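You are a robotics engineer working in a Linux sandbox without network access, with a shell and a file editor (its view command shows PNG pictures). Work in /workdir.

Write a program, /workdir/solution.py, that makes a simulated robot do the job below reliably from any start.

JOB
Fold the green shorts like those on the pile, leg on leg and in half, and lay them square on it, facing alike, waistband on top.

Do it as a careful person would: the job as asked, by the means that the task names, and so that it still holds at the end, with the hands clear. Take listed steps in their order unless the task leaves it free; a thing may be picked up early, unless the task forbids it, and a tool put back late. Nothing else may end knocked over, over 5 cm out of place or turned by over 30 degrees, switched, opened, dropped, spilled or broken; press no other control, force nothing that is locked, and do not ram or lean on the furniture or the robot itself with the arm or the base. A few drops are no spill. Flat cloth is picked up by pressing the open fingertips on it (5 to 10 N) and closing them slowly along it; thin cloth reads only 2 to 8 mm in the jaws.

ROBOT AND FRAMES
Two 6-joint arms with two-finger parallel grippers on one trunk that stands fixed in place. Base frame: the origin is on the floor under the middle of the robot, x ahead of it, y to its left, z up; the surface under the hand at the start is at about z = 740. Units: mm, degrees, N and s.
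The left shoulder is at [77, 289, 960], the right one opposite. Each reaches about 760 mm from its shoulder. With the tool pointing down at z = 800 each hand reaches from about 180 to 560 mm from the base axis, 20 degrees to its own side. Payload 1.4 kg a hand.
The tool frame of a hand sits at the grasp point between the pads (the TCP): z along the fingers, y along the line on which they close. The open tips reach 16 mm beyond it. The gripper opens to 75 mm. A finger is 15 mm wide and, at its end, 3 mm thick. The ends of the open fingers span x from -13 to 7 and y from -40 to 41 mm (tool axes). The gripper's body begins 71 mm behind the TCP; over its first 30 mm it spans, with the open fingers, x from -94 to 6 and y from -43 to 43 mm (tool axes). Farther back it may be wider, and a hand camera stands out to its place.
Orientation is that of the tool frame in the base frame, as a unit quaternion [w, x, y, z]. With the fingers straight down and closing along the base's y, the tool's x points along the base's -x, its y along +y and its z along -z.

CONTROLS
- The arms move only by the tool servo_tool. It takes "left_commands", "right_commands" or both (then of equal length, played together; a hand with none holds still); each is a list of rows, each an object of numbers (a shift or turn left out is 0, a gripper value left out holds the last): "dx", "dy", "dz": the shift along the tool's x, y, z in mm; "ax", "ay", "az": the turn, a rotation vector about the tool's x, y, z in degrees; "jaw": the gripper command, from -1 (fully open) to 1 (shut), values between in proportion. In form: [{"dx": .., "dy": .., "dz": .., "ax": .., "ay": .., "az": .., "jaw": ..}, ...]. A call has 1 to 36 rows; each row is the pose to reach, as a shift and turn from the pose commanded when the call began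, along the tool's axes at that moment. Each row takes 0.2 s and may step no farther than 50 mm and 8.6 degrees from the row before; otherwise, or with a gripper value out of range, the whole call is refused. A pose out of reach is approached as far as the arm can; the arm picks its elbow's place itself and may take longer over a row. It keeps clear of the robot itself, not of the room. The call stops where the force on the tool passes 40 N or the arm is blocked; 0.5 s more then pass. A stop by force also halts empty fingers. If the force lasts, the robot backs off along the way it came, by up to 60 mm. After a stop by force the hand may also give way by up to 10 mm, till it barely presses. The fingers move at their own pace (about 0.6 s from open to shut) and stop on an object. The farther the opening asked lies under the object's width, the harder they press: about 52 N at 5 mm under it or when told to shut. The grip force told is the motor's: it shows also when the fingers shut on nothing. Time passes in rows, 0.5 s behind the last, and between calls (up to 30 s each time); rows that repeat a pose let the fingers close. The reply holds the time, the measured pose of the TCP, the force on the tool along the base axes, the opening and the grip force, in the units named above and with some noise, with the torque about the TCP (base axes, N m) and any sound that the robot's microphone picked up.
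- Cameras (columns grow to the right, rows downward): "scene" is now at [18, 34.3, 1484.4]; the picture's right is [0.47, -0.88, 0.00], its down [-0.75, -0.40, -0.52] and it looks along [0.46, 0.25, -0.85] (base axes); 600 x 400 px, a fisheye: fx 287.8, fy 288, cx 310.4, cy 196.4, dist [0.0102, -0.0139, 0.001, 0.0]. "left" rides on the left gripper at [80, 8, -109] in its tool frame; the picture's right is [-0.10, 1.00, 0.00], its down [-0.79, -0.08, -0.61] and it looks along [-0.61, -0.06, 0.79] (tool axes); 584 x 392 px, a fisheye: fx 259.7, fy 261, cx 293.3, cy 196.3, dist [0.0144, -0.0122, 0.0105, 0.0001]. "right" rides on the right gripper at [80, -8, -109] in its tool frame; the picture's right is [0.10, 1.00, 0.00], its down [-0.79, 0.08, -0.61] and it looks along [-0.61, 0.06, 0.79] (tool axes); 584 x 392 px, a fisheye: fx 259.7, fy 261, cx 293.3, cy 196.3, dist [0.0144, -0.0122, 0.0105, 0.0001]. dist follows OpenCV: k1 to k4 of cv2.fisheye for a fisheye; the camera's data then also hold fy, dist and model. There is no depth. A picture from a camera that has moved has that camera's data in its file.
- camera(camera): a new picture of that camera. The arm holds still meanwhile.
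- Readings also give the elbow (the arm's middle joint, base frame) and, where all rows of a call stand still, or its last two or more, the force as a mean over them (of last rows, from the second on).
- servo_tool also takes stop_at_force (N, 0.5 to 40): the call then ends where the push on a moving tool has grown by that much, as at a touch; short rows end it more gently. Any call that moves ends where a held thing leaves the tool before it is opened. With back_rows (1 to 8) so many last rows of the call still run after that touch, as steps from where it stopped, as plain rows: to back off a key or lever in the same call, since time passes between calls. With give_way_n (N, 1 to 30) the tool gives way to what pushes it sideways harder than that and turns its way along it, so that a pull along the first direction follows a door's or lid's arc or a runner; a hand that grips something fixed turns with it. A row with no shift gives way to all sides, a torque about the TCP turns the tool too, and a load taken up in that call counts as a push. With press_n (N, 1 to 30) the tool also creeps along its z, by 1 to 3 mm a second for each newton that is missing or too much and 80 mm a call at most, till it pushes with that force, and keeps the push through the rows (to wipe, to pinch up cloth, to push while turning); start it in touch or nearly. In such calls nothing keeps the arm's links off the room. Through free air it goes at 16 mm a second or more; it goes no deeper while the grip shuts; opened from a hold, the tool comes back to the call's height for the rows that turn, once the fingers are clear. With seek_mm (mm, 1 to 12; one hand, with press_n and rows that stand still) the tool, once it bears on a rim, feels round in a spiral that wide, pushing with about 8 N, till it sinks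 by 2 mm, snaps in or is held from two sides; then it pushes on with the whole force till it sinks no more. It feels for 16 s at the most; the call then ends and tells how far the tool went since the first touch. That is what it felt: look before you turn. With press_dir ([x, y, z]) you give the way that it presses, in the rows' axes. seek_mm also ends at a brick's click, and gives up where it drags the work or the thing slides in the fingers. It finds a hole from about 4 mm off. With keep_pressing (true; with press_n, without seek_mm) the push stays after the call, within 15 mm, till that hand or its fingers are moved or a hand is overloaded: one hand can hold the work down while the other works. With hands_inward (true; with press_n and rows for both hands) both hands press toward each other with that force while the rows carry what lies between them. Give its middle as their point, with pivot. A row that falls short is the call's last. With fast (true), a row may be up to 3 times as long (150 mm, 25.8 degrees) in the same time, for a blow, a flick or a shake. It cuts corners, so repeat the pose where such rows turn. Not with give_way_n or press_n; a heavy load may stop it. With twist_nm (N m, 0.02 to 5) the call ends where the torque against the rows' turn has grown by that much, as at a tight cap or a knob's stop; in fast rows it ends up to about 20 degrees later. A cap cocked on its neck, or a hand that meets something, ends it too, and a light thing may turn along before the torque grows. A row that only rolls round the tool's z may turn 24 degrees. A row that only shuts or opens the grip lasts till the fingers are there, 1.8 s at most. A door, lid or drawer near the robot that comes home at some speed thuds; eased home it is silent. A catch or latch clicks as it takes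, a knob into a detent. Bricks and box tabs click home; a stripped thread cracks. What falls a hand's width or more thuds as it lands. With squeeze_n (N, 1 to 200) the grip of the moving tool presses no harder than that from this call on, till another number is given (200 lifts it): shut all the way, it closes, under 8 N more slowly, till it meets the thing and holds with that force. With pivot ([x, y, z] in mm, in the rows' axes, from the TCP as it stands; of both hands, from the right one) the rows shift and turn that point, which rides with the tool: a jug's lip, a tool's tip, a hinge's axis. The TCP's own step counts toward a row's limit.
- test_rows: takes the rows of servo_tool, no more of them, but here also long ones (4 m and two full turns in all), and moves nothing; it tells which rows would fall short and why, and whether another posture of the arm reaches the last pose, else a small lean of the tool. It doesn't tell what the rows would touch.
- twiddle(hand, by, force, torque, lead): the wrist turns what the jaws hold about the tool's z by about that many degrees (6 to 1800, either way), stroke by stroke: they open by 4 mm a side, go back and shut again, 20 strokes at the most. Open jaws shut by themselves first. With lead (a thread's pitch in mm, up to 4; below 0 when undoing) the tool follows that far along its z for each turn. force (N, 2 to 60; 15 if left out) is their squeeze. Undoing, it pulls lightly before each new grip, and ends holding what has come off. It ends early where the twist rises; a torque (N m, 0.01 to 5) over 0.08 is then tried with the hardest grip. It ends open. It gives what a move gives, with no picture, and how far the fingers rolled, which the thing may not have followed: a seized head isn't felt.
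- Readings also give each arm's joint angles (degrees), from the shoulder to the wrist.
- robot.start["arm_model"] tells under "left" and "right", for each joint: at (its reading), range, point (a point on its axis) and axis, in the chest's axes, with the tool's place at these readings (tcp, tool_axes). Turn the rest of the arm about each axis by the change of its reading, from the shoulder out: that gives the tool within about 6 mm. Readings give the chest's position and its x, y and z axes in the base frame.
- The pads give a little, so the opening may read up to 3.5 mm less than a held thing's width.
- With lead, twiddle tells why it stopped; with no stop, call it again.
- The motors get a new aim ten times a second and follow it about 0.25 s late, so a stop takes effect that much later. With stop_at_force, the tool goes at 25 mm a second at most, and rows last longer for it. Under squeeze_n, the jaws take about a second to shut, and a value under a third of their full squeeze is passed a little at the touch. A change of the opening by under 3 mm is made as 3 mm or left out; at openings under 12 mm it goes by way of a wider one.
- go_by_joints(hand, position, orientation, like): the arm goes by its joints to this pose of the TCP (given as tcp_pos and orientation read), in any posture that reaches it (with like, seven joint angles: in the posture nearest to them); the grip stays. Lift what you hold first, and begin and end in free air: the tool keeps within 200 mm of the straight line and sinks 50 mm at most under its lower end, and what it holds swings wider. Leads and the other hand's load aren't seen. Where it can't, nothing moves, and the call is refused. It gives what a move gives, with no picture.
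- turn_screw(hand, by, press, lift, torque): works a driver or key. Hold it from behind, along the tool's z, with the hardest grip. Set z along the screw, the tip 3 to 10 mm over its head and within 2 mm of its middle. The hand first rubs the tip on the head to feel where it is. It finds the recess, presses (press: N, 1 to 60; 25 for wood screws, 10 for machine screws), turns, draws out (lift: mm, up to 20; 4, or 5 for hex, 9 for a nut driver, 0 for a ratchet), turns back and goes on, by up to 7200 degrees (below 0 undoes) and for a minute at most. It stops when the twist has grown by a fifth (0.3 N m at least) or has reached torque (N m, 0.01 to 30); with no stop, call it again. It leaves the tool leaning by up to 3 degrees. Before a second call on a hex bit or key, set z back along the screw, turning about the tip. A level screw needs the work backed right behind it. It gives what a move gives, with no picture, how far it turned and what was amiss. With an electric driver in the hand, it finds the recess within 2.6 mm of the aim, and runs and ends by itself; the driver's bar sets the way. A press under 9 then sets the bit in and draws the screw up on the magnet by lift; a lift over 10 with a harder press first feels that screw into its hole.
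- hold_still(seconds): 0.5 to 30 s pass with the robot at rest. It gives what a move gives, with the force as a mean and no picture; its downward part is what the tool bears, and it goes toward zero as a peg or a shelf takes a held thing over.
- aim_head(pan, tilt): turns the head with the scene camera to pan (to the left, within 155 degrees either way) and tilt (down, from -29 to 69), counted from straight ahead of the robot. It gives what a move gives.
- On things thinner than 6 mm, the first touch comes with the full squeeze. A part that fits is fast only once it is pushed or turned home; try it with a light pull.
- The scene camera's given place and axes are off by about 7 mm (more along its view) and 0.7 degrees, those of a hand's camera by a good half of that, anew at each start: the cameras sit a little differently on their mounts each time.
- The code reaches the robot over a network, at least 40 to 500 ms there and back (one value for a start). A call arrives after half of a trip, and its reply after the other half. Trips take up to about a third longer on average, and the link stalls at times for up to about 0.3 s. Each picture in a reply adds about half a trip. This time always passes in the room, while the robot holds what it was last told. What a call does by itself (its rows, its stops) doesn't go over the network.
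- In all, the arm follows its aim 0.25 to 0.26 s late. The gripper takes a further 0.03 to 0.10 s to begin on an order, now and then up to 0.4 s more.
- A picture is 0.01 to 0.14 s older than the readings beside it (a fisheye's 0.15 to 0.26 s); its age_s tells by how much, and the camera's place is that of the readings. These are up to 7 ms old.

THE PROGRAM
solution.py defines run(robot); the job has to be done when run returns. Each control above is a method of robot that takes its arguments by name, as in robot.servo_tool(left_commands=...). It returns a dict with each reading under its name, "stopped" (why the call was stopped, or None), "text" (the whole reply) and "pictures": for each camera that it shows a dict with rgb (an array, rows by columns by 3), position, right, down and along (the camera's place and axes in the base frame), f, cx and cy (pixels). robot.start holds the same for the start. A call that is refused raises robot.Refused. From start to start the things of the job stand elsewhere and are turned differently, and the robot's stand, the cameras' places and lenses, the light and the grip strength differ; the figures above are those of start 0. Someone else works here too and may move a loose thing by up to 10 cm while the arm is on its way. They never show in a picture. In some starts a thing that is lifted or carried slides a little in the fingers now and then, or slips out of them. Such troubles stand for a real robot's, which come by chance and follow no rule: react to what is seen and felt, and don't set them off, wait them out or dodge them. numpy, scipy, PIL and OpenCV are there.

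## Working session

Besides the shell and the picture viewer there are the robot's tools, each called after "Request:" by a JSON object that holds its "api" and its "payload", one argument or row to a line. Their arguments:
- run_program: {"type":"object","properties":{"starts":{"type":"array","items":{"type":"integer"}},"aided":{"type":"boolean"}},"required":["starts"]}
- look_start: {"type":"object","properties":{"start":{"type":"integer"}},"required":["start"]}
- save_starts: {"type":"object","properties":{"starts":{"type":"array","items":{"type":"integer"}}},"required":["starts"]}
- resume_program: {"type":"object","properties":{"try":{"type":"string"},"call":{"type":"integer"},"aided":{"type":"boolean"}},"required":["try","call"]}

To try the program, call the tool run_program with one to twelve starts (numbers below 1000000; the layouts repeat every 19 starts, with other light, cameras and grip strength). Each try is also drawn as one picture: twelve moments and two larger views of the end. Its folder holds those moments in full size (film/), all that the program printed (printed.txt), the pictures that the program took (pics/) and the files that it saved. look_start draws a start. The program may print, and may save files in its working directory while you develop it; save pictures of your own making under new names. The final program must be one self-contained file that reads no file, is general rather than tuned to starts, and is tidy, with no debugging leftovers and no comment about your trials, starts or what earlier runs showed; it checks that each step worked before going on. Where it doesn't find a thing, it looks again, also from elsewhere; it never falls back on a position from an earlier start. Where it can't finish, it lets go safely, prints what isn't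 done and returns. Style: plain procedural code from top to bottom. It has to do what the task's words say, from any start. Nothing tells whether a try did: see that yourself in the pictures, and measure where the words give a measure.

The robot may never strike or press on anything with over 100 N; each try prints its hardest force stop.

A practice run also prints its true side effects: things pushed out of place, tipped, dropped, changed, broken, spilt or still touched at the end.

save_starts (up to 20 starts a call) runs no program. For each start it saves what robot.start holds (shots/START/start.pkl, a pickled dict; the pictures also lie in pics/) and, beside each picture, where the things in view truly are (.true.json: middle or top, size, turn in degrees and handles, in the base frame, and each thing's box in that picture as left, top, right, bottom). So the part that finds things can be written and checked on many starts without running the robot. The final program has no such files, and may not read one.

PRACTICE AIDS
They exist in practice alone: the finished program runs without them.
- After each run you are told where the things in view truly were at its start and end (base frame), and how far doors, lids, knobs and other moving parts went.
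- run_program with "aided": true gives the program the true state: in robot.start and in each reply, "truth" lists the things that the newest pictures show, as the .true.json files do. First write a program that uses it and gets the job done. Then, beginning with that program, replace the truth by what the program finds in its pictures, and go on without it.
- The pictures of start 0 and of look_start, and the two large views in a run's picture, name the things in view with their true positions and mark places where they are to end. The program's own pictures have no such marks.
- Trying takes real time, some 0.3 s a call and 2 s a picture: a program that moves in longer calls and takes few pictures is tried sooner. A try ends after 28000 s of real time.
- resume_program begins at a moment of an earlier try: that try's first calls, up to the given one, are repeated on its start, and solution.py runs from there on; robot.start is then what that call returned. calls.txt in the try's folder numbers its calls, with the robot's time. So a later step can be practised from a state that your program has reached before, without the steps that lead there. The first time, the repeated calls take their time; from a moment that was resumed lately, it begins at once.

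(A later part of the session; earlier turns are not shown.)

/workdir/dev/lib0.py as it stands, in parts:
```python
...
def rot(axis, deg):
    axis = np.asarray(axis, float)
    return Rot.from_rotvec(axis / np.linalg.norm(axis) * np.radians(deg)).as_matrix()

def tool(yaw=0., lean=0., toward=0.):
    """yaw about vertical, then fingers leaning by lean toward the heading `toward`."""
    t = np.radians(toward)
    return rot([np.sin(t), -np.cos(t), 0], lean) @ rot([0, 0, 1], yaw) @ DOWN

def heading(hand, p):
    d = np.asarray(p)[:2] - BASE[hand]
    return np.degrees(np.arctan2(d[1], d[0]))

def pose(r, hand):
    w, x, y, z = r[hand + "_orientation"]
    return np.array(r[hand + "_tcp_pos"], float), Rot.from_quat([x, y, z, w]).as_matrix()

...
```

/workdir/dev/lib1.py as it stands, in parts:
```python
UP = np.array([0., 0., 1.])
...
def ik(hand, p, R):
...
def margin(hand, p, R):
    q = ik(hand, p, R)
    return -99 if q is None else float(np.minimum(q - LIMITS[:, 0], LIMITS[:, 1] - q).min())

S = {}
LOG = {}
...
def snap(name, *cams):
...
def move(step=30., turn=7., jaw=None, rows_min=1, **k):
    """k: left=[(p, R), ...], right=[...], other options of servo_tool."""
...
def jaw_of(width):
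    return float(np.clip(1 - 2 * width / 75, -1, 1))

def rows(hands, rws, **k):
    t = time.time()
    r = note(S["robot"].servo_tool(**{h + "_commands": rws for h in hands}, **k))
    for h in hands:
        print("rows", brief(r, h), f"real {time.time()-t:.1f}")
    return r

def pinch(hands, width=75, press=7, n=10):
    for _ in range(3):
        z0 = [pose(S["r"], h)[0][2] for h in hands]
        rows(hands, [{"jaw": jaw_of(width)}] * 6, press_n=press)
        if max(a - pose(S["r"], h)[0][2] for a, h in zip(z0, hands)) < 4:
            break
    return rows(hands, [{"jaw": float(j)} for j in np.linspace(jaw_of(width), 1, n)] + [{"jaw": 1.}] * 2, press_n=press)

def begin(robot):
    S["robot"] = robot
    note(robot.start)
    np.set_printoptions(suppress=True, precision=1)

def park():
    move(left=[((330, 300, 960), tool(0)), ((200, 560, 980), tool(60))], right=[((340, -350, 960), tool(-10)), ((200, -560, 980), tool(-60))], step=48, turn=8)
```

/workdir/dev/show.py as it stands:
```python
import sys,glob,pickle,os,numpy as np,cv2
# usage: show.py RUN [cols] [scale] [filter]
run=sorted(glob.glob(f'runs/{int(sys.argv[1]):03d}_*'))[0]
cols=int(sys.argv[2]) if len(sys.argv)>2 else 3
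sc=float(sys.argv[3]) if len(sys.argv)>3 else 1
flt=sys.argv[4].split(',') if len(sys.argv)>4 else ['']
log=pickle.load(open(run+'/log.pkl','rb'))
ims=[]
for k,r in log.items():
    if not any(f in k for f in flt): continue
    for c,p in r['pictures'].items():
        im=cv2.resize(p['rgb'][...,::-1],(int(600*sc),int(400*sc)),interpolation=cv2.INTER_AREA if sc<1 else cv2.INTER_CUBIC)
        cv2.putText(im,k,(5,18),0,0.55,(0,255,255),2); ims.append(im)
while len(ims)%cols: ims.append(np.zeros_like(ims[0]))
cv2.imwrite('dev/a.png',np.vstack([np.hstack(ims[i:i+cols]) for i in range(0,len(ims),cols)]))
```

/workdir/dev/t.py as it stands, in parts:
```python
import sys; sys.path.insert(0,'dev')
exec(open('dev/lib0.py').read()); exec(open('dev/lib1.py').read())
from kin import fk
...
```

View /workdir/dev/a.png

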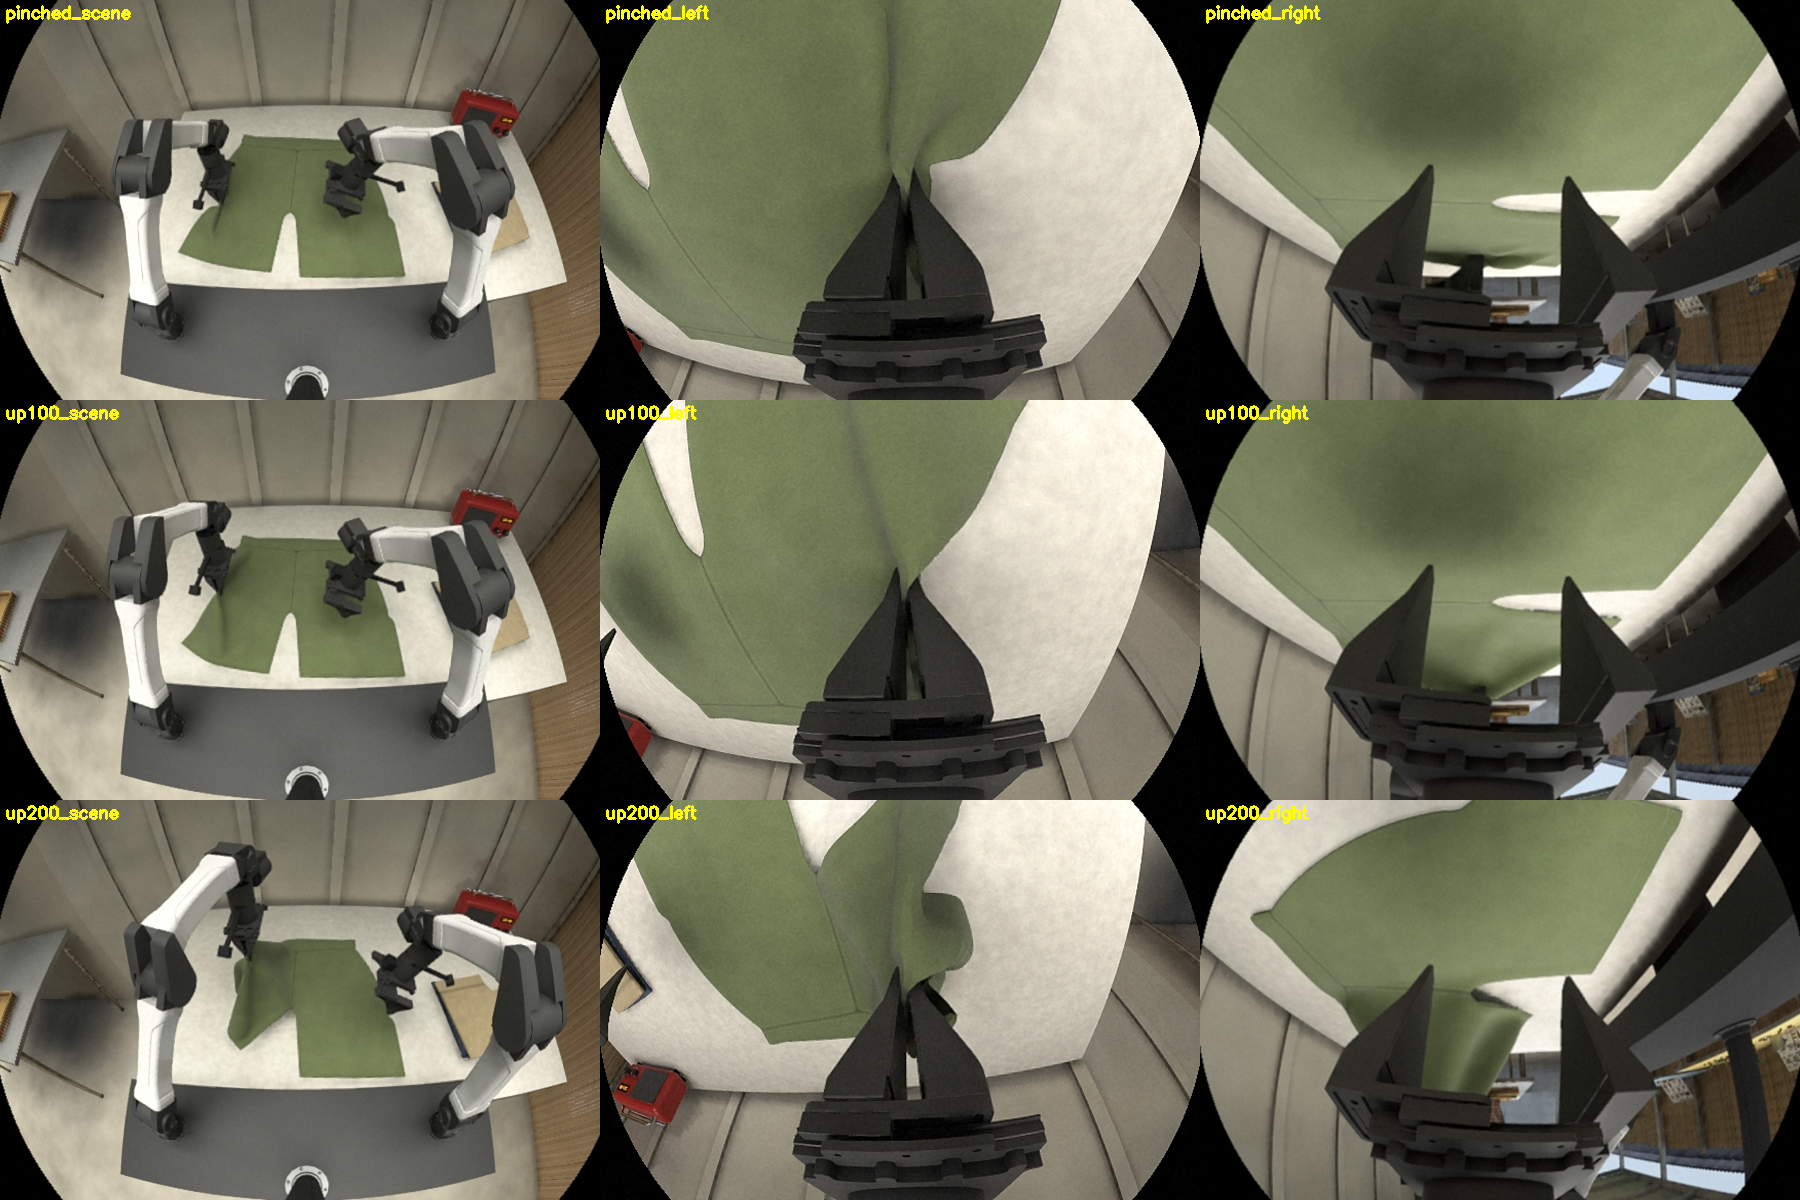

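```bash
cd /workdir && which gcc g++ cc clang; python3 -c "import numba" ; python3 -c "import matplotlib; print('mpl')"; python3 - <<'E'
s=open('dev/lib1.py').read()
i=s.index('def pinch'); j=s.index('def begin')
s=s[:i]+'''def easy(hand, p, yaw, toward=None, least=0):
    toward = heading(hand, p) if toward is None else toward
    for lean in range(least, 100, 2):
        R = tool(yaw, lean, toward)
        q = ik(hand, p, R)
        if q is not None and margin(hand, p, R) > 4 and q[2] > 30:
            return np.asarray(p, float), R
    print("  !! no lean for", hand, p, yaw)
    return np.asarray(p, float), tool(yaw, 45, toward)

def pinch(hand, width=75, press=7, n=8):
    d = [float(v) for v in pose(S["r"], hand)[1].T @ -UP]
    for _ in range(4):
        z0 = pose(S["r"], hand)[0][2]
        r = rows([hand], [{"jaw": jaw_of(width)}] * 5, press_n=press, press_dir=d)
        if z0 - pose(r, hand)[0][2] < 4 and r[hand + "_force"][2] > 3:
            break
    return rows([hand], [{"jaw": float(j), "dx": 0.2 * (i % 2)} for i, j in enumerate(np.linspace(jaw_of(width), 1, n))] + [{"jaw": 1.}], press_n=press, press_dir=d)

def settle(tol=3., **k):
    for _ in range(3):
        move(**{h: [x] for h, x in k.items()})
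        if max(np.linalg.norm(pose(S["r"], h)[0] - x[0]) for h, x in k.items()) < tol:
            break

'''+s[j:]
open('dev/lib1.py','w').write(s)
E
cat > dev/e2.py <<'E'

def run(robot):
    begin(robot)
    robot.aim_head(pan=0, tilt=58)
    A = np.array([650, 101, 758.]); B = np.array([311, 83, 758.])
    RA = easy("left", A, 3, 3)[1]; RB = tool(3)
    print(RA, ik("left", A, RA), ik("right", B, RB))
    move(left=[((520, 130, 880), RA), (A + 30 * UP, RA)], right=[((330, -100, 880), RB), (B + 30 * UP, RB)], step=45)
    settle(left=(A + 6 * UP, RA), right=(B + 6 * UP, RB), tol=5)
    snap("above", "left", "right")
    pinch("right")
    pinch("left", 60)
    snap("pinched", "scene", "left", "right")
    move(left=[easy("left", A + 120 * UP, 3, 3)], right=[easy("right", B + 120 * UP, 3)])
    snap("up100", "scene", "left", "right")
    move(left=[easy("left", A + [-20, -60, 330], 3, -10)], right=[easy("right", B + [-20, -60, 330], 3)])
    snap("up300", "scene", "left", "right")
E
cat dev/lib0.py dev/lib1.py dev/e2.py > solution.py
```

```text
which: no gcc in (/usr/local/sbin:/usr/local/bin:/usr/sbin:/usr/bin:/sbin:/bin)
which: no g++ in (/usr/local/sbin:/usr/local/bin:/usr/sbin:/usr/bin:/sbin:/bin)
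which: no cc in (/usr/local/sbin:/usr/local/bin:/usr/sbin:/usr/bin:/sbin:/bin)
which: no clang in (/usr/local/sbin:/usr/local/bin:/usr/sbin:/usr/bin:/sbin:/bin)
Traceback (most recent call last):
  File "<string>", line 1, in <module>
    import numba
ModuleNotFoundError: No module named 'numba'
Traceback (most recent call last):
  File "<string>", line 1, in <module>
    import matplotlib; print('mpl')
    ^^^^^^^^^^^^^^^^^
ModuleNotFoundError: No module named 'matplotlib'
```

Request:
{"api": "run_program", "payload": {
  "starts": [17],
  "aided": true
}}

```text
start 17: the program ran to its end; ended at 36 s after 26 calls; force stops 0; side effects: none; picture: runs/006_start17/film.png
truly, at the start (base frame, mm): green shorts middle [439.0, 90.0, 743.0], its own corners (two of the hem, then the upper outer ends) [[184.0, 393.0, 746.0], [219.0, -240.0, 746.0], [691.0, -95.0, 747.0], [669.0, 298.0, 751.0]], the middle of its top edge [681.0, 103.0, 742.0], 100% lying open; folded beige shorts middle [440.0, -484.0, 764.0], turned -93.0 degrees; folded blue shorts middle [432.0, -481.0, 748.0], turned -96.0 degrees
truly, at the end (base frame, mm): green shorts middle [436.0, 100.0, 742.0], its own corners (two of the hem, then the upper outer ends) [[190.0, 394.0, 744.0], [192.0, -194.0, 743.0], [675.0, -96.0, 745.0], [674.0, 293.0, 750.0]], the middle of its top edge [680.0, 99.0, 742.0], 100% lying open
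691.0, -95.0, 747.0], [669.0, 298.0, 751.0]], 'lies_open': 1.0, 'neck': [681.0, 103.0, 742.0]}
rows right p=[315.7  79.6 763.6] z=[ 0.  0. -1.] F=[-0.4, -0.2, 0.4] w=74.9 g=0.0 stop=None t=10.1 real 4.2
rows right p=[315.5  79.5 760.7] z=[ 0.  0. -1.] F=[0.1, -1.7, 5.6] w=74.9 g=0.0 stop=None t=11.8 real 8.1
rows right p=[315.6  78.7 759.8] z=[ 0.  0. -1.] F=[-1.4, -3.8, 7.7] w=0.3 g=1.4 stop=None t=20.0 real 41.7
rows left p=[659.2 100.3 790.5] z=[ 0.6  0.  -0.8] F=[-0.5, 0.7, 1.2] w=59.8 g=0.1 stop=None t=21.9 real 12.7
rows left p=[663.4 100.3 785.7] z=[ 0.6  0.  -0.8] F=[-0.9, 0.5, 0.9] w=59.8 g=0.1 stop=None t=23.7 real 9.8
rows left p=[666.4 103.  774.9] z=[ 0.7  0.  -0.8] F=[0.9, -0.7, 1.3] w=59.8 g=0.1 stop=None t=25.4 real 11.4
rows left p=[668.5 103.9 768.8] z=[ 0.7  0.  -0.8] F=[-6.3, 1.4, 5.4] w=59.8 g=0.1 stop=None t=27.2 real 12.1
rows left p=[673.9 103.2 769.5] z=[ 0.7  0.  -0.7] F=[-0.8, 0.1, 3.8] w=50.0 g=0.0 stop=None t=28.7 real 13.3
  TRUTH pinched {'centre': [436.0, 101.0, 742.0], 'corners': [[190.0, 394.0, 744.0], [192.0, -194.0, 744.0], [676.0, -96.0, 745.0], [674.0, 295.0, 749.0]], 'top_z': 757.0, 'own_corners': [[190.0, 394.0, 744.0], [192.0, -194.0, 744.0], [676.0, -96.0, 745.0], [674.0, 295.0, 749.0]], 'lies_open': 1.0, 'neck': [683.0, 100.0, 742.0]}
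move left p=[672.5 103.5 771.6] z=[ 0.7  0.  -0.7] F=[5.4, -0.9, 2.4] w=50.0 g=0.0 stop=None t=30.7 err [  22.5    2.5 -106.4] real 6.9
move right p=[316.1  78.3 760. ] z=[-0.  0. -1.] F=[-1.3, -2.9, 8.2] w=0.3 g=0.5 stop=None t=30.7 err [   5.1   -4.7 -118. ] real 6.9
  TRUTH up100 {'centre': [436.0, 101.0, 742.0], 'corners': [[190.0, 394.0, 744.0], [192.0, -194.0, 744.0], [676.0, -96.0, 745.0], [674.0, 295.0, 750.0]], 'top_z': 757.0, 'own_corners': [[190.0, 394.0, 744.0], [192.0, -194.0, 744.0], [676.0, -96.0, 745.0], [674.0, 295.0, 750.0]], 'lies_open': 1.0, 'neck': [682.0, 100.0, 742.0]}
move left p=[ 635.7   32.8 1042.8] z=[ 0.8 -0.1 -0.6] F=[-2.1, 1.1, -0.2] w=50.0 g=0.0 stop=None t=34.6 err [  5.7  -8.2 -45.2] real 9.7
move right p=[ 283.8   39.  1030.9] z=[ 0.2  0.3 -0.9] F=[-1.9, -1.6, -1.0] w=0.3 g=0.0 stop=None t=34.6 err [ -7.2  16.  -57.1] real 9.7
  TRUTH up300 {'centre': [436.0, 100.0, 742.0], 'corners': [[190.0, 394.0, 744.0], [192.0, -194.0, 743.0], [675.0, -96.0, 745.0], [674.0, 293.0, 750.0]], 'top_z': 757.0, 'own_corners': [[190.0, 394.0, 744.0], [192.0, -194.0, 743.0], [675.0, -96.0, 745.0], [674.0, 293.0, 750.0]], 'lies_open': 1.0, 'neck': [680.0, 99.0, 742.0]}
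```

```bash
cd /workdir; python3 dev/show.py 6; cat runs/006*/calls.txt | tr '\n' ';'
```

```text
1 1.2 s aim_head;2 4.5 s servo_tool;3 5.8 s servo_tool;4 6.7 s servo_tool;5 7.6 s servo_tool;6 7.8 s camera;7 8.2 s camera;8 10.1 s servo_tool;9 11.8 s servo_tool;10 20.0 s servo_tool;11 21.9 s servo_tool;12 23.7 s servo_tool;13 25.4 s servo_tool;14 27.2 s servo_tool;15 28.7 s servo_tool;16 28.9 s camera;17 29.3 s camera;18 29.6 s camera;19 30.7 s servo_tool;20 30.9 s camera;21 31.2 s camera;22 31.6 s camera;23 34.6 s servo_tool;24 34.9 s camera;25 35.2 s camera;26 35.5 s camera;
```

View /workdir/dev/a.png

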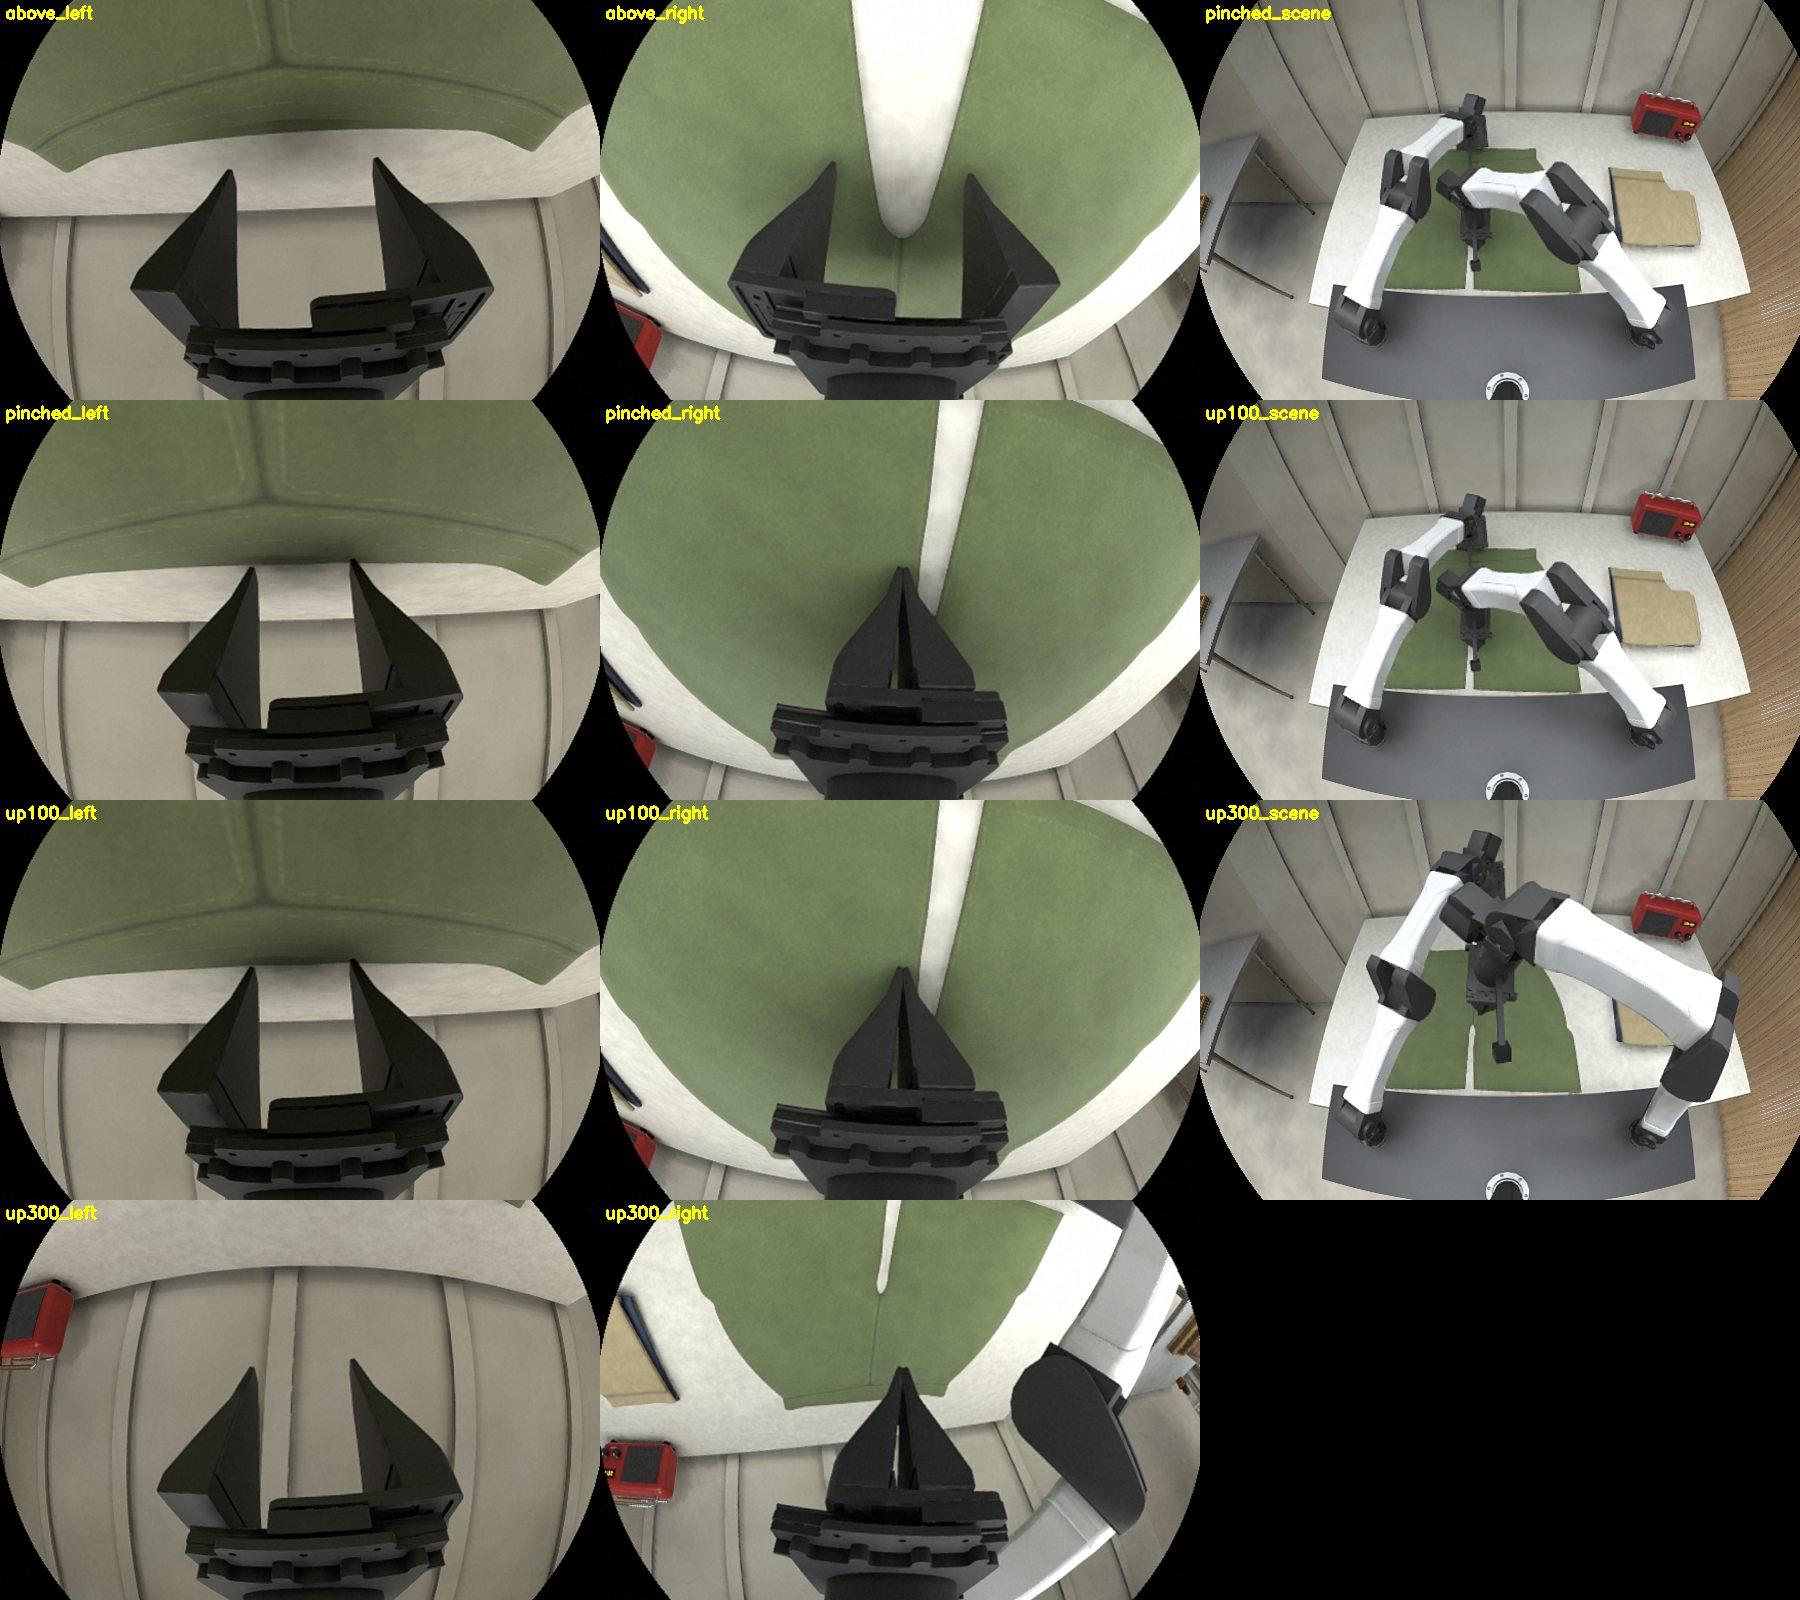

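```bash
cd /workdir && grep -v TRUTH runs/006*/printed.txt | head -16 | cut -c1-200; grep -n stop= runs/006*/printed.txt | grep -v None
```

```text
[[-0.8 -0.1  0.6]
 [-0.   1.   0. ]
 [-0.6  0.  -0.8]] [ 21.   75.9  37.9  32.6 103.8  19.8] [ 52.6  60.6  64.3  55.   90.  -49.6]
move left p=[621.9 108.9 796.6] z=[ 0.6  0.  -0.8] F=[1.8, -1.6, -0.8] w=74.9 g=0.0 stop=stopped in row 12 (left hand): the arm was blocked (arm near the other arm); the commanded pose is now the meas
move right p=[315.7  44.4 801.5] z=[-0.  0. -1.] F=[1.1, 0.9, 0.3] w=74.9 g=0.0 stop=stopped in row 12 (left hand): the arm was blocked (arm near the other arm); the commanded pose is now the measured
move left p=[662.3  98.9 805.5] z=[ 0.6  0.  -0.8] F=[-7.0, 2.0, 0.0] w=74.9 g=0.1 stop=None t=5.8 err [12.3 -2.1 41.5] real 1.3
move right p=[319.8  74.1 774.7] z=[ 0.  0. -1.] F=[-1.9, -2.3, 0.0] w=74.9 g=0.2 stop=None t=5.8 err [ 8.8 -8.9 10.7] real 1.3
move left p=[660.4  99.8 800.9] z=[ 0.6  0.  -0.8] F=[1.2, -0.7, 0.5] w=74.9 g=0.1 stop=None t=6.7 err [10.4 -1.2 36.9] real 2.0
move right p=[319.3  74.7 774.6] z=[ 0.  0. -1.] F=[-1.6, -3.6, 0.1] w=74.9 g=0.0 stop=None t=6.7 err [ 8.3 -8.3 10.6] real 2.0
move left p=[660.4  99.9 800.7] z=[ 0.6  0.  -0.8] F=[1.5, 0.8, 0.8] w=74.9 g=0.1 stop=None t=7.6 err [10.4 -1.1 36.7] real 1.1
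move right p=[319.3  74.7 774.5] z=[ 0.  0. -1.] F=[-1.9, -1.7, 0.1] w=74.9 g=0.0 stop=None t=7.6 err [ 8.3 -8.3 10.5] real 1.1
rows right p=[315.7  79.6 763.6] z=[ 0.  0. -1.] F=[-0.4, -0.2, 0.4] w=74.9 g=0.0 stop=None t=10.1 real 4.2
rows right p=[315.5  79.5 760.7] z=[ 0.  0. -1.] F=[0.1, -1.7, 5.6] w=74.9 g=0.0 stop=None t=11.8 real 8.1
rows right p=[315.6  78.7 759.8] z=[ 0.  0. -1.] F=[-1.4, -3.8, 7.7] w=0.3 g=1.4 stop=None t=20.0 real 41.7
rows left p=[659.2 100.3 790.5] z=[ 0.6  0.  -0.8] F=[-0.5, 0.7, 1.2] w=59.8 g=0.1 stop=None t=21.9 real 12.7
rows left p=[663.4 100.3 785.7] z=[ 0.6  0.  -0.8] F=[-0.9, 0.5, 0.9] w=59.8 g=0.1 stop=None t=23.7 real 9.8
4:move left p=[621.9 108.9 796.6] z=[ 0.6  0.  -0.8] F=[1.8, -1.6, -0.8] w=74.9 g=0.0 stop=stopped in row 12 (left hand): the arm was blocked (arm near the other arm); the commanded pose is now the measured one t=4.5 err [-28.1   7.9   8.6] real 3.0
5:move right p=[315.7  44.4 801.5] z=[-0.  0. -1.] F=[1.1, 0.9, 0.3] w=74.9 g=0.0 stop=stopped in row 12 (left hand): the arm was blocked (arm near the other arm); the commanded pose is now the measured one t=4.5 err [  4.7 -38.6  13.5] real 3.0
```

```bash
cd /workdir && cat > dev/e2.py <<'E'

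def run(robot):
    begin(robot)
    robot.aim_head(pan=0, tilt=58)
    C0 = np.array([440, 15, 758.]); C1 = np.array([500, 15, 758.])
    def at(a, f, dz=0):
        C = C0 + (C1 - C0) * f
        d = rot(UP, a) @ [0, 220, 0]
        return dict(left=easy("left", C + d + dz * UP, 0), right=easy("right", C - d + dz * UP, 0))
    k = at(-20, 0, 40)
    move(**{h: [x] for h, x in k.items()}, step=45, jaw=1)
    k = at(-20, 0, -18)
    move(**{h: [x] for h, x in k.items()}, step=15)
    for a0, a1 in ((-20, 15), (15, 50)):
        w = [at(a, (a + 20) / 70, 0) for a in np.linspace(a0, a1, 5)[1:]]
        z = {h: pose(S["r"], h)[0][2] - 758 for h in k}
        move(**{h: [(x[h][0] + z[h] * UP, x[h][1]) for x in w] for h in k}, step=20)
        snap(f"turn{a1}", "scene")
    move(**{h: [(pose(S["r"], h)[0] + 90 * UP, pose(S["r"], h)[1])] for h in k})
    park()
    snap("end", "scene")
E
cat dev/lib0.py dev/lib1.py dev/e2.py > solution.py
```

```text
(no output)
```

Request:
{"api": "run_program", "payload": {
  "starts": [0],
  "aided": true
}}

```text
start 0: the program ran to its end; ended at 19 s after 10 calls; force stops 0; side effects: none; picture: runs/007_start0/film.png
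truly, at the start (base frame, mm): green shorts middle [463.0, 15.0, 743.0], its own corners (two of the hem, then the upper outer ends) [[242.0, 344.0, 746.0], [209.0, -289.0, 746.0], [694.0, -196.0, 747.0], [714.0, 197.0, 751.0]], the middle of its top edge [705.0, 2.0, 742.0], 100% lying open; folded beige shorts middle [399.0, -588.0, 764.0], turned -78.0 degrees; folded blue shorts middle [394.0, -583.0, 748.0], turned -81.0 degrees
truly, at the end (base frame, mm): green shorts middle [499.0, 38.0, 743.0], its own corners (two of the hem, then the upper outer ends) [[116.0, 64.0, 745.0], [684.0, -322.0, 744.0], [778.0, 140.0, 745.0], [433.0, 330.0, 750.0]], the middle of its top edge [605.0, 237.0, 742.0], 95% lying open; folded beige shorts middle [399.0, -588.0, 764.0], turned -78.0 degrees; folded blue shorts middle [394.0, -583.0, 748.0], turned -81.0 degrees
err [ 3.4 -2.4  4.3] real 2.5
move right p=[ 365.4 -186.7  803.1] z=[ 0.  0. -1.] F=[-0.3, 1.2, 0.6] w=0.0 g=39.9 stop=None t=4.0 err [0.6 5.  5.1] real 2.5
move left p=[516.6 220.6 756.4] z=[ 0. -0. -1.] F=[-0.2, -0.9, 7.6] w=0.0 g=30.2 stop=None t=5.8 err [ 1.4 -1.1 16.4] real 5.1
move right p=[ 367.4 -191.5  756.6] z=[-0.  0. -1.] F=[-3.1, 0.4, 14.4] w=0.0 g=39.8 stop=None t=5.8 err [ 2.6  0.2 16.6] real 5.1
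move left p=[433.7 228.8 756.7] z=[ 0.1 -0.  -1. ] F=[3.6, -0.1, 9.2] w=0.0 g=29.7 stop=None t=8.7 err [20.6  1.3  0.3] real 21.1
move right p=[ 512.4 -196.2  757.2] z=[-0.  0. -1.] F=[-2.2, 0.2, 5.5] w=0.0 g=40.5 stop=None t=8.7 err [-14.5   1.3   0.6] real 21.1
  TRUTH turn15 {'centre': [484.0, 28.0, 742.0], 'corners': [[156.0, 249.0, 745.0], [417.0, -357.0, 743.0], [770.0, -67.0, 745.0], [623.0, 298.0, 750.0]], 'top_z': 757.0, 'own_corners': [[156.0, 249.0, 745.0], [417.0, -357.0, 743.0], [770.0, -67.0, 745.0], [623.0, 298.0, 750.0]], 'lies_open': 0.98, 'neck': [698.0, 118.0, 742.0]}
move left p=[324.7 156.9 756.1] z=[-0.  0. -1.] F=[4.4, 2.0, 10.4] w=0.0 g=30.3 stop=None t=11.9 err [-6.8  0.5 -0.6] real 18.2
move right p=[ 690.9 -132.2  764.5] z=[ 0.6  0.2 -0.8] F=[-4.1, -1.2, 3.8] w=0.0 g=40.5 stop=None t=11.9 err [22.4 -5.8  7.3] real 18.2
  TRUTH turn50 {'centre': [499.0, 38.0, 743.0], 'corners': [[116.0, 64.0, 745.0], [684.0, -322.0, 743.0], [778.0, 140.0, 745.0], [432.0, 330.0, 750.0]], 'top_z': 784.0, 'own_corners': [[116.0, 64.0, 745.0], [684.0, -322.0, 743.0], [778.0, 140.0, 745.0], [432.0, 330.0, 750.0]], 'lies_open': 0.95, 'neck': [604.0, 237.0, 742.0]}
  !! out of reach right [ 12.   2. -99.]
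move left p=[307.7 162.2 829.3] z=[-0.1  0.  -1. ] F=[-0.2, 0.6, -1.0] w=0.0 g=30.3 stop=None t=13.8 err [-17.    5.3 -16.8] real 7.4
move right p=[ 677.7 -134.2  793.5] z=[ 0.6  0.1 -0.8] F=[-0.6, 0.1, -0.3] w=0.0 g=40.5 stop=None t=13.8 err [-13.2  -2.  -61. ] real 7.4
move left p=[200.  557.4 979.3] z=[ 0. -0. -1.] F=[-1.2, -2.4, -2.1] w=0.0 g=30.5 stop=None t=18.3 err [ 0.  -2.6 -0.7] real 8.5
move right p=[ 193.8 -554.8  978.8] z=[ 0. -0. -1.] F=[-0.7, 2.2, -1.9] w=0.0 g=39.8 stop=None t=18.3 err [-6.2  5.2 -1.2] real 8.5
  TRUTH end {'centre': [499.0, 38.0, 743.0], 'corners': [[116.0, 64.0, 745.0], [684.0, -322.0, 744.0], [778.0, 140.0, 745.0], [433.0, 330.0, 750.0]], 'top_z': 786.0, 'own_corners': [[116.0, 64.0, 745.0], [684.0, -322.0, 744.0], [778.0, 140.0, 745.0], [433.0, 330.0, 750.0]], 'lies_open': 0.95, 'neck': [605.0, 237.0, 742.0]}
```

```bash
cd /workdir; python3 dev/show.py 7
```

```text
(no output)
```

View /workdir/dev/a.png

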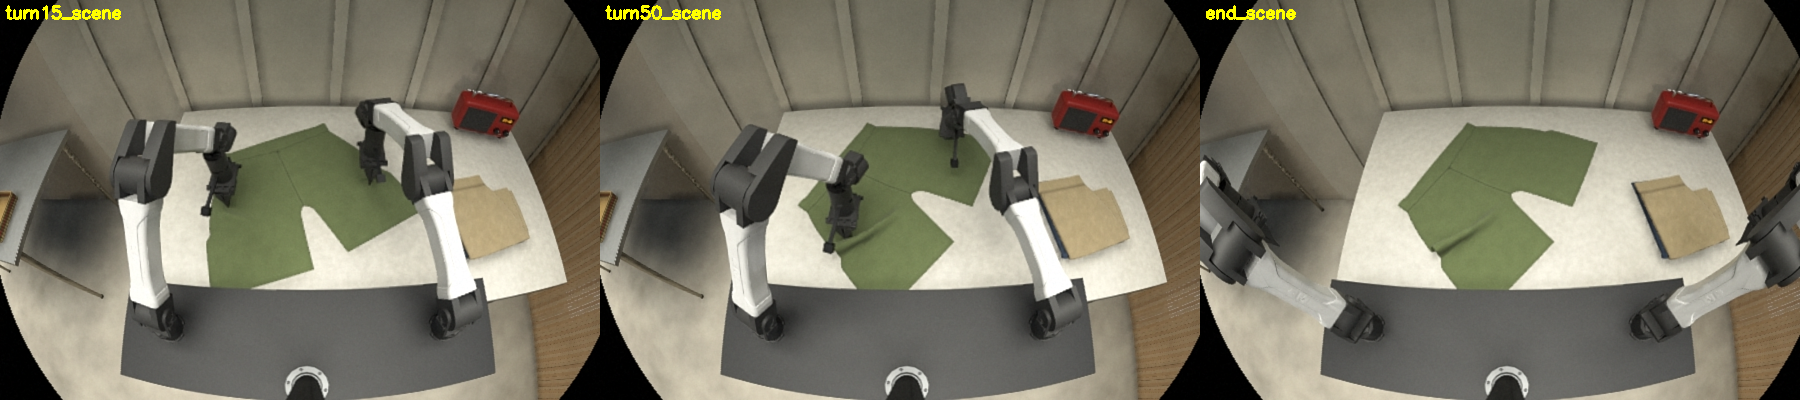

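```bash
cd /workdir && python3 - <<'E'
s=open('dev/lib1.py').read()
i=s.index('def park')
s=s[:i]+'''def park():
    move(left=[((330, 330, 960), tool(5)), ((220, 540, 970), tool(55)), ((90, 590, 980), tool(85))],
         right=[((330, -330, 960), tool(-5)), ((220, -540, 970), tool(-55)), ((60, -590, 980), tool(-90))], step=48, turn=8)
'''
open('dev/lib1.py','w').write(s)
E
cat > dev/e2.py <<'E'

def run(robot):
    begin(robot)
    park()
    for pan, tilt in ((0, 58), (-30, 58), (-60, 58), (30, 58), (-15, 69), (-15, 50)):
        r = robot.aim_head(pan=pan, tilt=tilt)
        snap(f"p{pan}_{tilt}", "scene")
        LOG[f"p{pan}_{tilt}_scene"]["head"] = r["head pan, tilt"]
    pickle.dump(LOG, open("log.pkl", "wb"))
    print("\n" * 3000)
E
cat dev/lib0.py dev/lib1.py dev/e2.py > solution.py; sed -i 's/print("\\n" \* 3000)/print(" " * 3000)/' solution.py
```

```text
(no output)
```

Request:
{"api": "run_program", "payload": {
  "starts": [2,3,5,7,8,9,10,11,12,13,14,1],
  "aided": true
}}

```text
start 2: the program ran to its end; ended at 17 s after 13 calls; force stops 0; side effects: none; picture: runs/008_start2/film.png
truly, at the start (base frame, mm): green shorts middle [458.0, 16.0, 743.0], its own corners (two of the hem, then the upper outer ends) [[170.0, 288.0, 746.0], [277.0, -337.0, 746.0], [729.0, -139.0, 747.0], [663.0, 248.0, 751.0]], the middle of its top edge [697.0, 56.0, 742.0], 100% lying open
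truly, at the end (base frame, mm): green shorts middle [458.0, 16.0, 743.0], its own corners (two of the hem, then the upper outer ends) [[170.0, 288.0, 746.0], [277.0, -337.0, 746.0], [729.0, -139.0, 747.0], [663.0, 248.0, 751.0]], the middle of its top edge [697.0, 56.0, 742.0], 100% lying open; folded beige shorts middle [407.0, -653.0, 764.0], turned -92.0 degrees; folded blue shorts middle [399.0, -652.0, 748.0], turned -95.0 degrees

start 3: the program ran to its end; ended at 15 s after 13 calls; force stops 0; side effects: none; picture: runs/008_start3/film.png
truly, at the start (base frame, mm): green shorts middle [488.0, 39.0, 743.0], its own corners (two of the hem, then the upper outer ends) [[299.0, 387.0, 747.0], [207.0, -240.0, 747.0], [698.0, -192.0, 747.0], [755.0, 197.0, 751.0]], the middle of its top edge [727.0, 4.0, 742.0], 100% lying open
truly, at the end (base frame, mm): green shorts middle [488.0, 39.0, 743.0], its own corners (two of the hem, then the upper outer ends) [[299.0, 387.0, 747.0], [207.0, -240.0, 747.0], [698.0, -192.0, 747.0], [755.0, 197.0, 751.0]], the middle of its top edge [727.0, 4.0, 742.0], 100% lying open; folded beige shorts middle [420.0, -612.0, 764.0], turned -77.0 degrees; folded blue shorts middle [414.0, -606.0, 748.0], turned -79.0 degrees

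start 5: the program ran to its end; ended at 14 s after 13 calls; force stops 0; side effects: none; picture: runs/008_start5/film.png
truly, at the start (base frame, mm): green shorts middle [432.0, 42.0, 743.0], its own corners (two of the hem, then the upper outer ends) [[168.0, 337.0, 746.0], [223.0, -295.0, 746.0], [690.0, -135.0, 747.0], [655.0, 257.0, 751.0]], the middle of its top edge [673.0, 63.0, 742.0], 100% lying open
truly, at the end (base frame, mm): green shorts middle [432.0, 42.0, 743.0], its own corners (two of the hem, then the upper outer ends) [[168.0, 337.0, 746.0], [223.0, -295.0, 746.0], [690.0, -135.0, 747.0], [655.0, 257.0, 751.0]], the middle of its top edge [673.0, 63.0, 742.0], 100% lying open; folded beige shorts middle [426.0, -542.0, 764.0], turned -103.0 degrees; folded blue shorts middle [425.0, -532.0, 748.0], turned -106.0 degrees

start 7: the program ran to its end; ended at 20 s after 13 calls; force stops 0; side effects: none; picture: runs/008_start7/film.png
truly, at the start (base frame, mm): green shorts middle [546.0, 83.0, 743.0], its own corners (two of the hem, then the upper outer ends) [[278.0, 375.0, 746.0], [340.0, -256.0, 746.0], [806.0, -91.0, 747.0], [767.0, 300.0, 751.0]], the middle of its top edge [787.0, 107.0, 742.0], 100% lying open
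truly, at the end (base frame, mm): green shorts middle [546.0, 83.0, 743.0], its own corners (two of the hem, then the upper outer ends) [[278.0, 375.0, 746.0], [340.0, -256.0, 746.0], [806.0, -91.0, 747.0], [767.0, 300.0, 751.0]], the middle of its top edge [787.0, 107.0, 742.0], 100% lying open; folded beige shorts middle [420.0, -514.0, 764.0], turned -77.0 degrees; folded blue shorts middle [414.0, -509.0, 748.0], turned -80.0 degrees

start 8: the program ran to its end; ended at 18 s after 13 calls; force stops 0; side effects: none; picture: runs/008_start8/film.png
truly, at the start (base frame, mm): green shorts middle [532.0, 133.0, 743.0], its own corners (two of the hem, then the upper outer ends) [[308.0, 460.0, 746.0], [281.0, -173.0, 746.0], [765.0, -75.0, 747.0], [781.0, 317.0, 751.0]], the middle of its top edge [774.0, 123.0, 742.0], 100% lying open
truly, at the end (base frame, mm): green shorts middle [532.0, 133.0, 743.0], its own corners (two of the hem, then the upper outer ends) [[308.0, 460.0, 746.0], [281.0, -173.0, 746.0], [765.0, -75.0, 747.0], [781.0, 317.0, 751.0]], the middle of its top edge [774.0, 123.0, 742.0], 100% lying open; folded beige shorts middle [448.0, -529.0, 764.0], turned -81.0 degrees; folded blue shorts middle [442.0, -526.0, 748.0], turned -83.0 degrees

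start 9: the program ran to its end; ended at 14 s after 13 calls; force stops 0; side effects: none; picture: runs/008_start9/film.png
truly, at the start (base frame, mm): green shorts middle [459.0, -46.0, 743.0], its own corners (two of the hem, then the upper outer ends) [[257.0, 295.0, 746.0], [188.0, -335.0, 746.0], [678.0, -269.0, 747.0], [720.0, 122.0, 751.0]], the middle of its top edge [700.0, -72.0, 742.0], 100% lying open
truly, at the end (base frame, mm): green shorts middle [459.0, -46.0, 743.0], its own corners (two of the hem, then the upper outer ends) [[257.0, 295.0, 746.0], [188.0, -335.0, 746.0], [678.0, -269.0, 747.0], [720.0, 122.0, 751.0]], the middle of its top edge [700.0, -72.0, 742.0], 100% lying open; folded beige shorts middle [405.0, -728.0, 764.0], turned -64.0 degrees; folded blue shorts middle [387.0, -715.0, 748.0], turned -67.0 degrees

start 10: the program ran to its end; ended at 16 s after 13 calls; force stops 0; side effects: none; picture: runs/008_start10/film.png
truly, at the start (base frame, mm): green shorts middle [490.0, -35.0, 743.0], its own corners (two of the hem, then the upper outer ends) [[199.0, 234.0, 746.0], [313.0, -390.0, 746.0], [763.0, -187.0, 747.0], [692.0, 199.0, 751.0]], the middle of its top edge [728.0, 8.0, 742.0], 100% lying open
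truly, at the end (base frame, mm): green shorts middle [490.0, -35.0, 743.0], its own corners (two of the hem, then the upper outer ends) [[199.0, 234.0, 746.0], [313.0, -390.0, 746.0], [763.0, -187.0, 747.0], [692.0, 199.0, 751.0]], the middle of its top edge [728.0, 8.0, 742.0], 100% lying open; folded beige shorts middle [424.0, -669.0, 764.0], turned -65.0 degrees; folded blue shorts middle [406.0, -656.0, 748.0], turned -68.0 degrees

start 11: the program ran to its end; ended at 14 s after 13 calls; force stops 0; side effects: none; picture: runs/008_start11/film.png
truly, at the start (base frame, mm): green shorts middle [472.0, 43.0, 743.0], its own corners (two of the hem, then the upper outer ends) [[278.0, 389.0, 746.0], [195.0, -240.0, 746.0], [686.0, -185.0, 747.0], [736.0, 205.0, 751.0]], the middle of its top edge [712.0, 12.0, 742.0], 100% lying open
truly, at the end (base frame, mm): green shorts middle [472.0, 43.0, 743.0], its own corners (two of the hem, then the upper outer ends) [[278.0, 389.0, 746.0], [195.0, -240.0, 746.0], [686.0, -185.0, 747.0], [736.0, 205.0, 751.0]], the middle of its top edge [712.0, 12.0, 742.0], 100% lying open; folded beige shorts middle [433.0, -636.0, 764.0], turned -86.0 degrees; folded blue shorts middle [426.0, -636.0, 748.0], turned -89.0 degrees

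start 12: the program ran to its end; ended at 14 s after 13 calls; force stops 0; side effects: none; picture: runs/008_start12/film.png
truly, at the start (base frame, mm): green shorts middle [512.0, 118.0, 743.0], its own corners (two of the hem, then the upper outer ends) [[214.0, 379.0, 746.0], [344.0, -241.0, 746.0], [789.0, -27.0, 747.0], [708.0, 357.0, 751.0]], the middle of its top edge [749.0, 167.0, 742.0], 100% lying open
truly, at the end (base frame, mm): green shorts middle [512.0, 118.0, 743.0], its own corners (two of the hem, then the upper outer ends) [[214.0, 379.0, 746.0], [344.0, -241.0, 746.0], [789.0, -27.0, 747.0], [708.0, 357.0, 751.0]], the middle of its top edge [749.0, 167.0, 742.0], 100% lying open

start 13: the program ran to its end; ended at 15 s after 13 calls; force stops 0; side effects: none; picture: runs/008_start13/film.png
truly, at the start (base frame, mm): green shorts middle [456.0, 137.0, 743.0], its own corners (two of the hem, then the upper outer ends) [[204.0, 443.0, 746.0], [233.0, -190.0, 746.0], [706.0, -50.0, 747.0], [688.0, 342.0, 751.0]], the middle of its top edge [698.0, 148.0, 742.0], 100% lying open
truly, at the end (base frame, mm): green shorts middle [456.0, 137.0, 743.0], its own corners (two of the hem, then the upper outer ends) [[204.0, 443.0, 746.0], [233.0, -190.0, 746.0], [706.0, -50.0, 747.0], [688.0, 342.0, 751.0]], the middle of its top edge [698.0, 148.0, 742.0], 100% lying open; folded beige shorts middle [364.0, -491.0, 764.0], turned -112.0 degrees; folded blue shorts middle [370.0, -477.0, 748.0], turned -115.0 degrees

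start 14: the program ran to its end; ended at 16 s after 13 calls; force stops 0; side effects: none; picture: runs/008_start14/film.png
truly, at the start (base frame, mm): green shorts middle [476.0, 132.0, 743.0], its own corners (two of the hem, then the upper outer ends) [[182.0, 398.0, 746.0], [303.0, -225.0, 746.0], [751.0, -17.0, 747.0], [676.0, 368.0, 751.0]], the middle of its top edge [714.0, 178.0, 742.0], 100% lying open
truly, at the end (base frame, mm): green shorts middle [476.0, 132.0, 743.0], its own corners (two of the hem, then the upper outer ends) [[182.0, 398.0, 746.0], [303.0, -225.0, 746.0], [751.0, -17.0, 747.0], [676.0, 368.0, 751.0]], the middle of its top edge [714.0, 178.0, 742.0], 100% lying open; folded beige shorts middle [440.0, -527.0, 764.0], turned -86.0 degrees

start 1: the program ran to its end; ended at 15 s after 13 calls; force stops 0; side effects: none; picture: runs/008_start1/film.png
truly, at the start (base frame, mm): green shorts middle [528.0, -65.0, 743.0], its own corners (two of the hem, then the upper outer ends) [[272.0, 237.0, 746.0], [309.0, -396.0, 747.0], [781.0, -249.0, 747.0], [757.0, 143.0, 751.0]], the middle of its top edge [770.0, -51.0, 742.0], 100% lying open; folded beige shorts middle [385.0, -619.0, 764.0], turned -82.0 degrees; folded blue shorts middle [379.0, -616.0, 748.0], turned -84.0 degrees
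truly, at the end (base frame, mm): green shorts middle [528.0, -65.0, 743.0], its own corners (two of the hem, then the upper outer ends) [[272.0, 237.0, 746.0], [309.0, -396.0, 747.0], [781.0, -249.0, 747.0], [757.0, 143.0, 751.0]], the middle of its top edge [770.0, -51.0, 742.0], 100% lying open; folded beige shorts middle [385.0, -619.0, 764.0], turned -82.0 degrees; folded blue shorts middle [379.0, -616.0, 748.0], turned -84.0 degrees
```

```bash
cd /workdir; ls runs
```

```text
002_start1
003_start0
004_start0
005_start0
006_start17
007_start0
008_start1
008_start10
008_start11
008_start12
008_start13
008_start14
008_start2
008_start3
008_start5
008_start7
008_start8
008_start9
```

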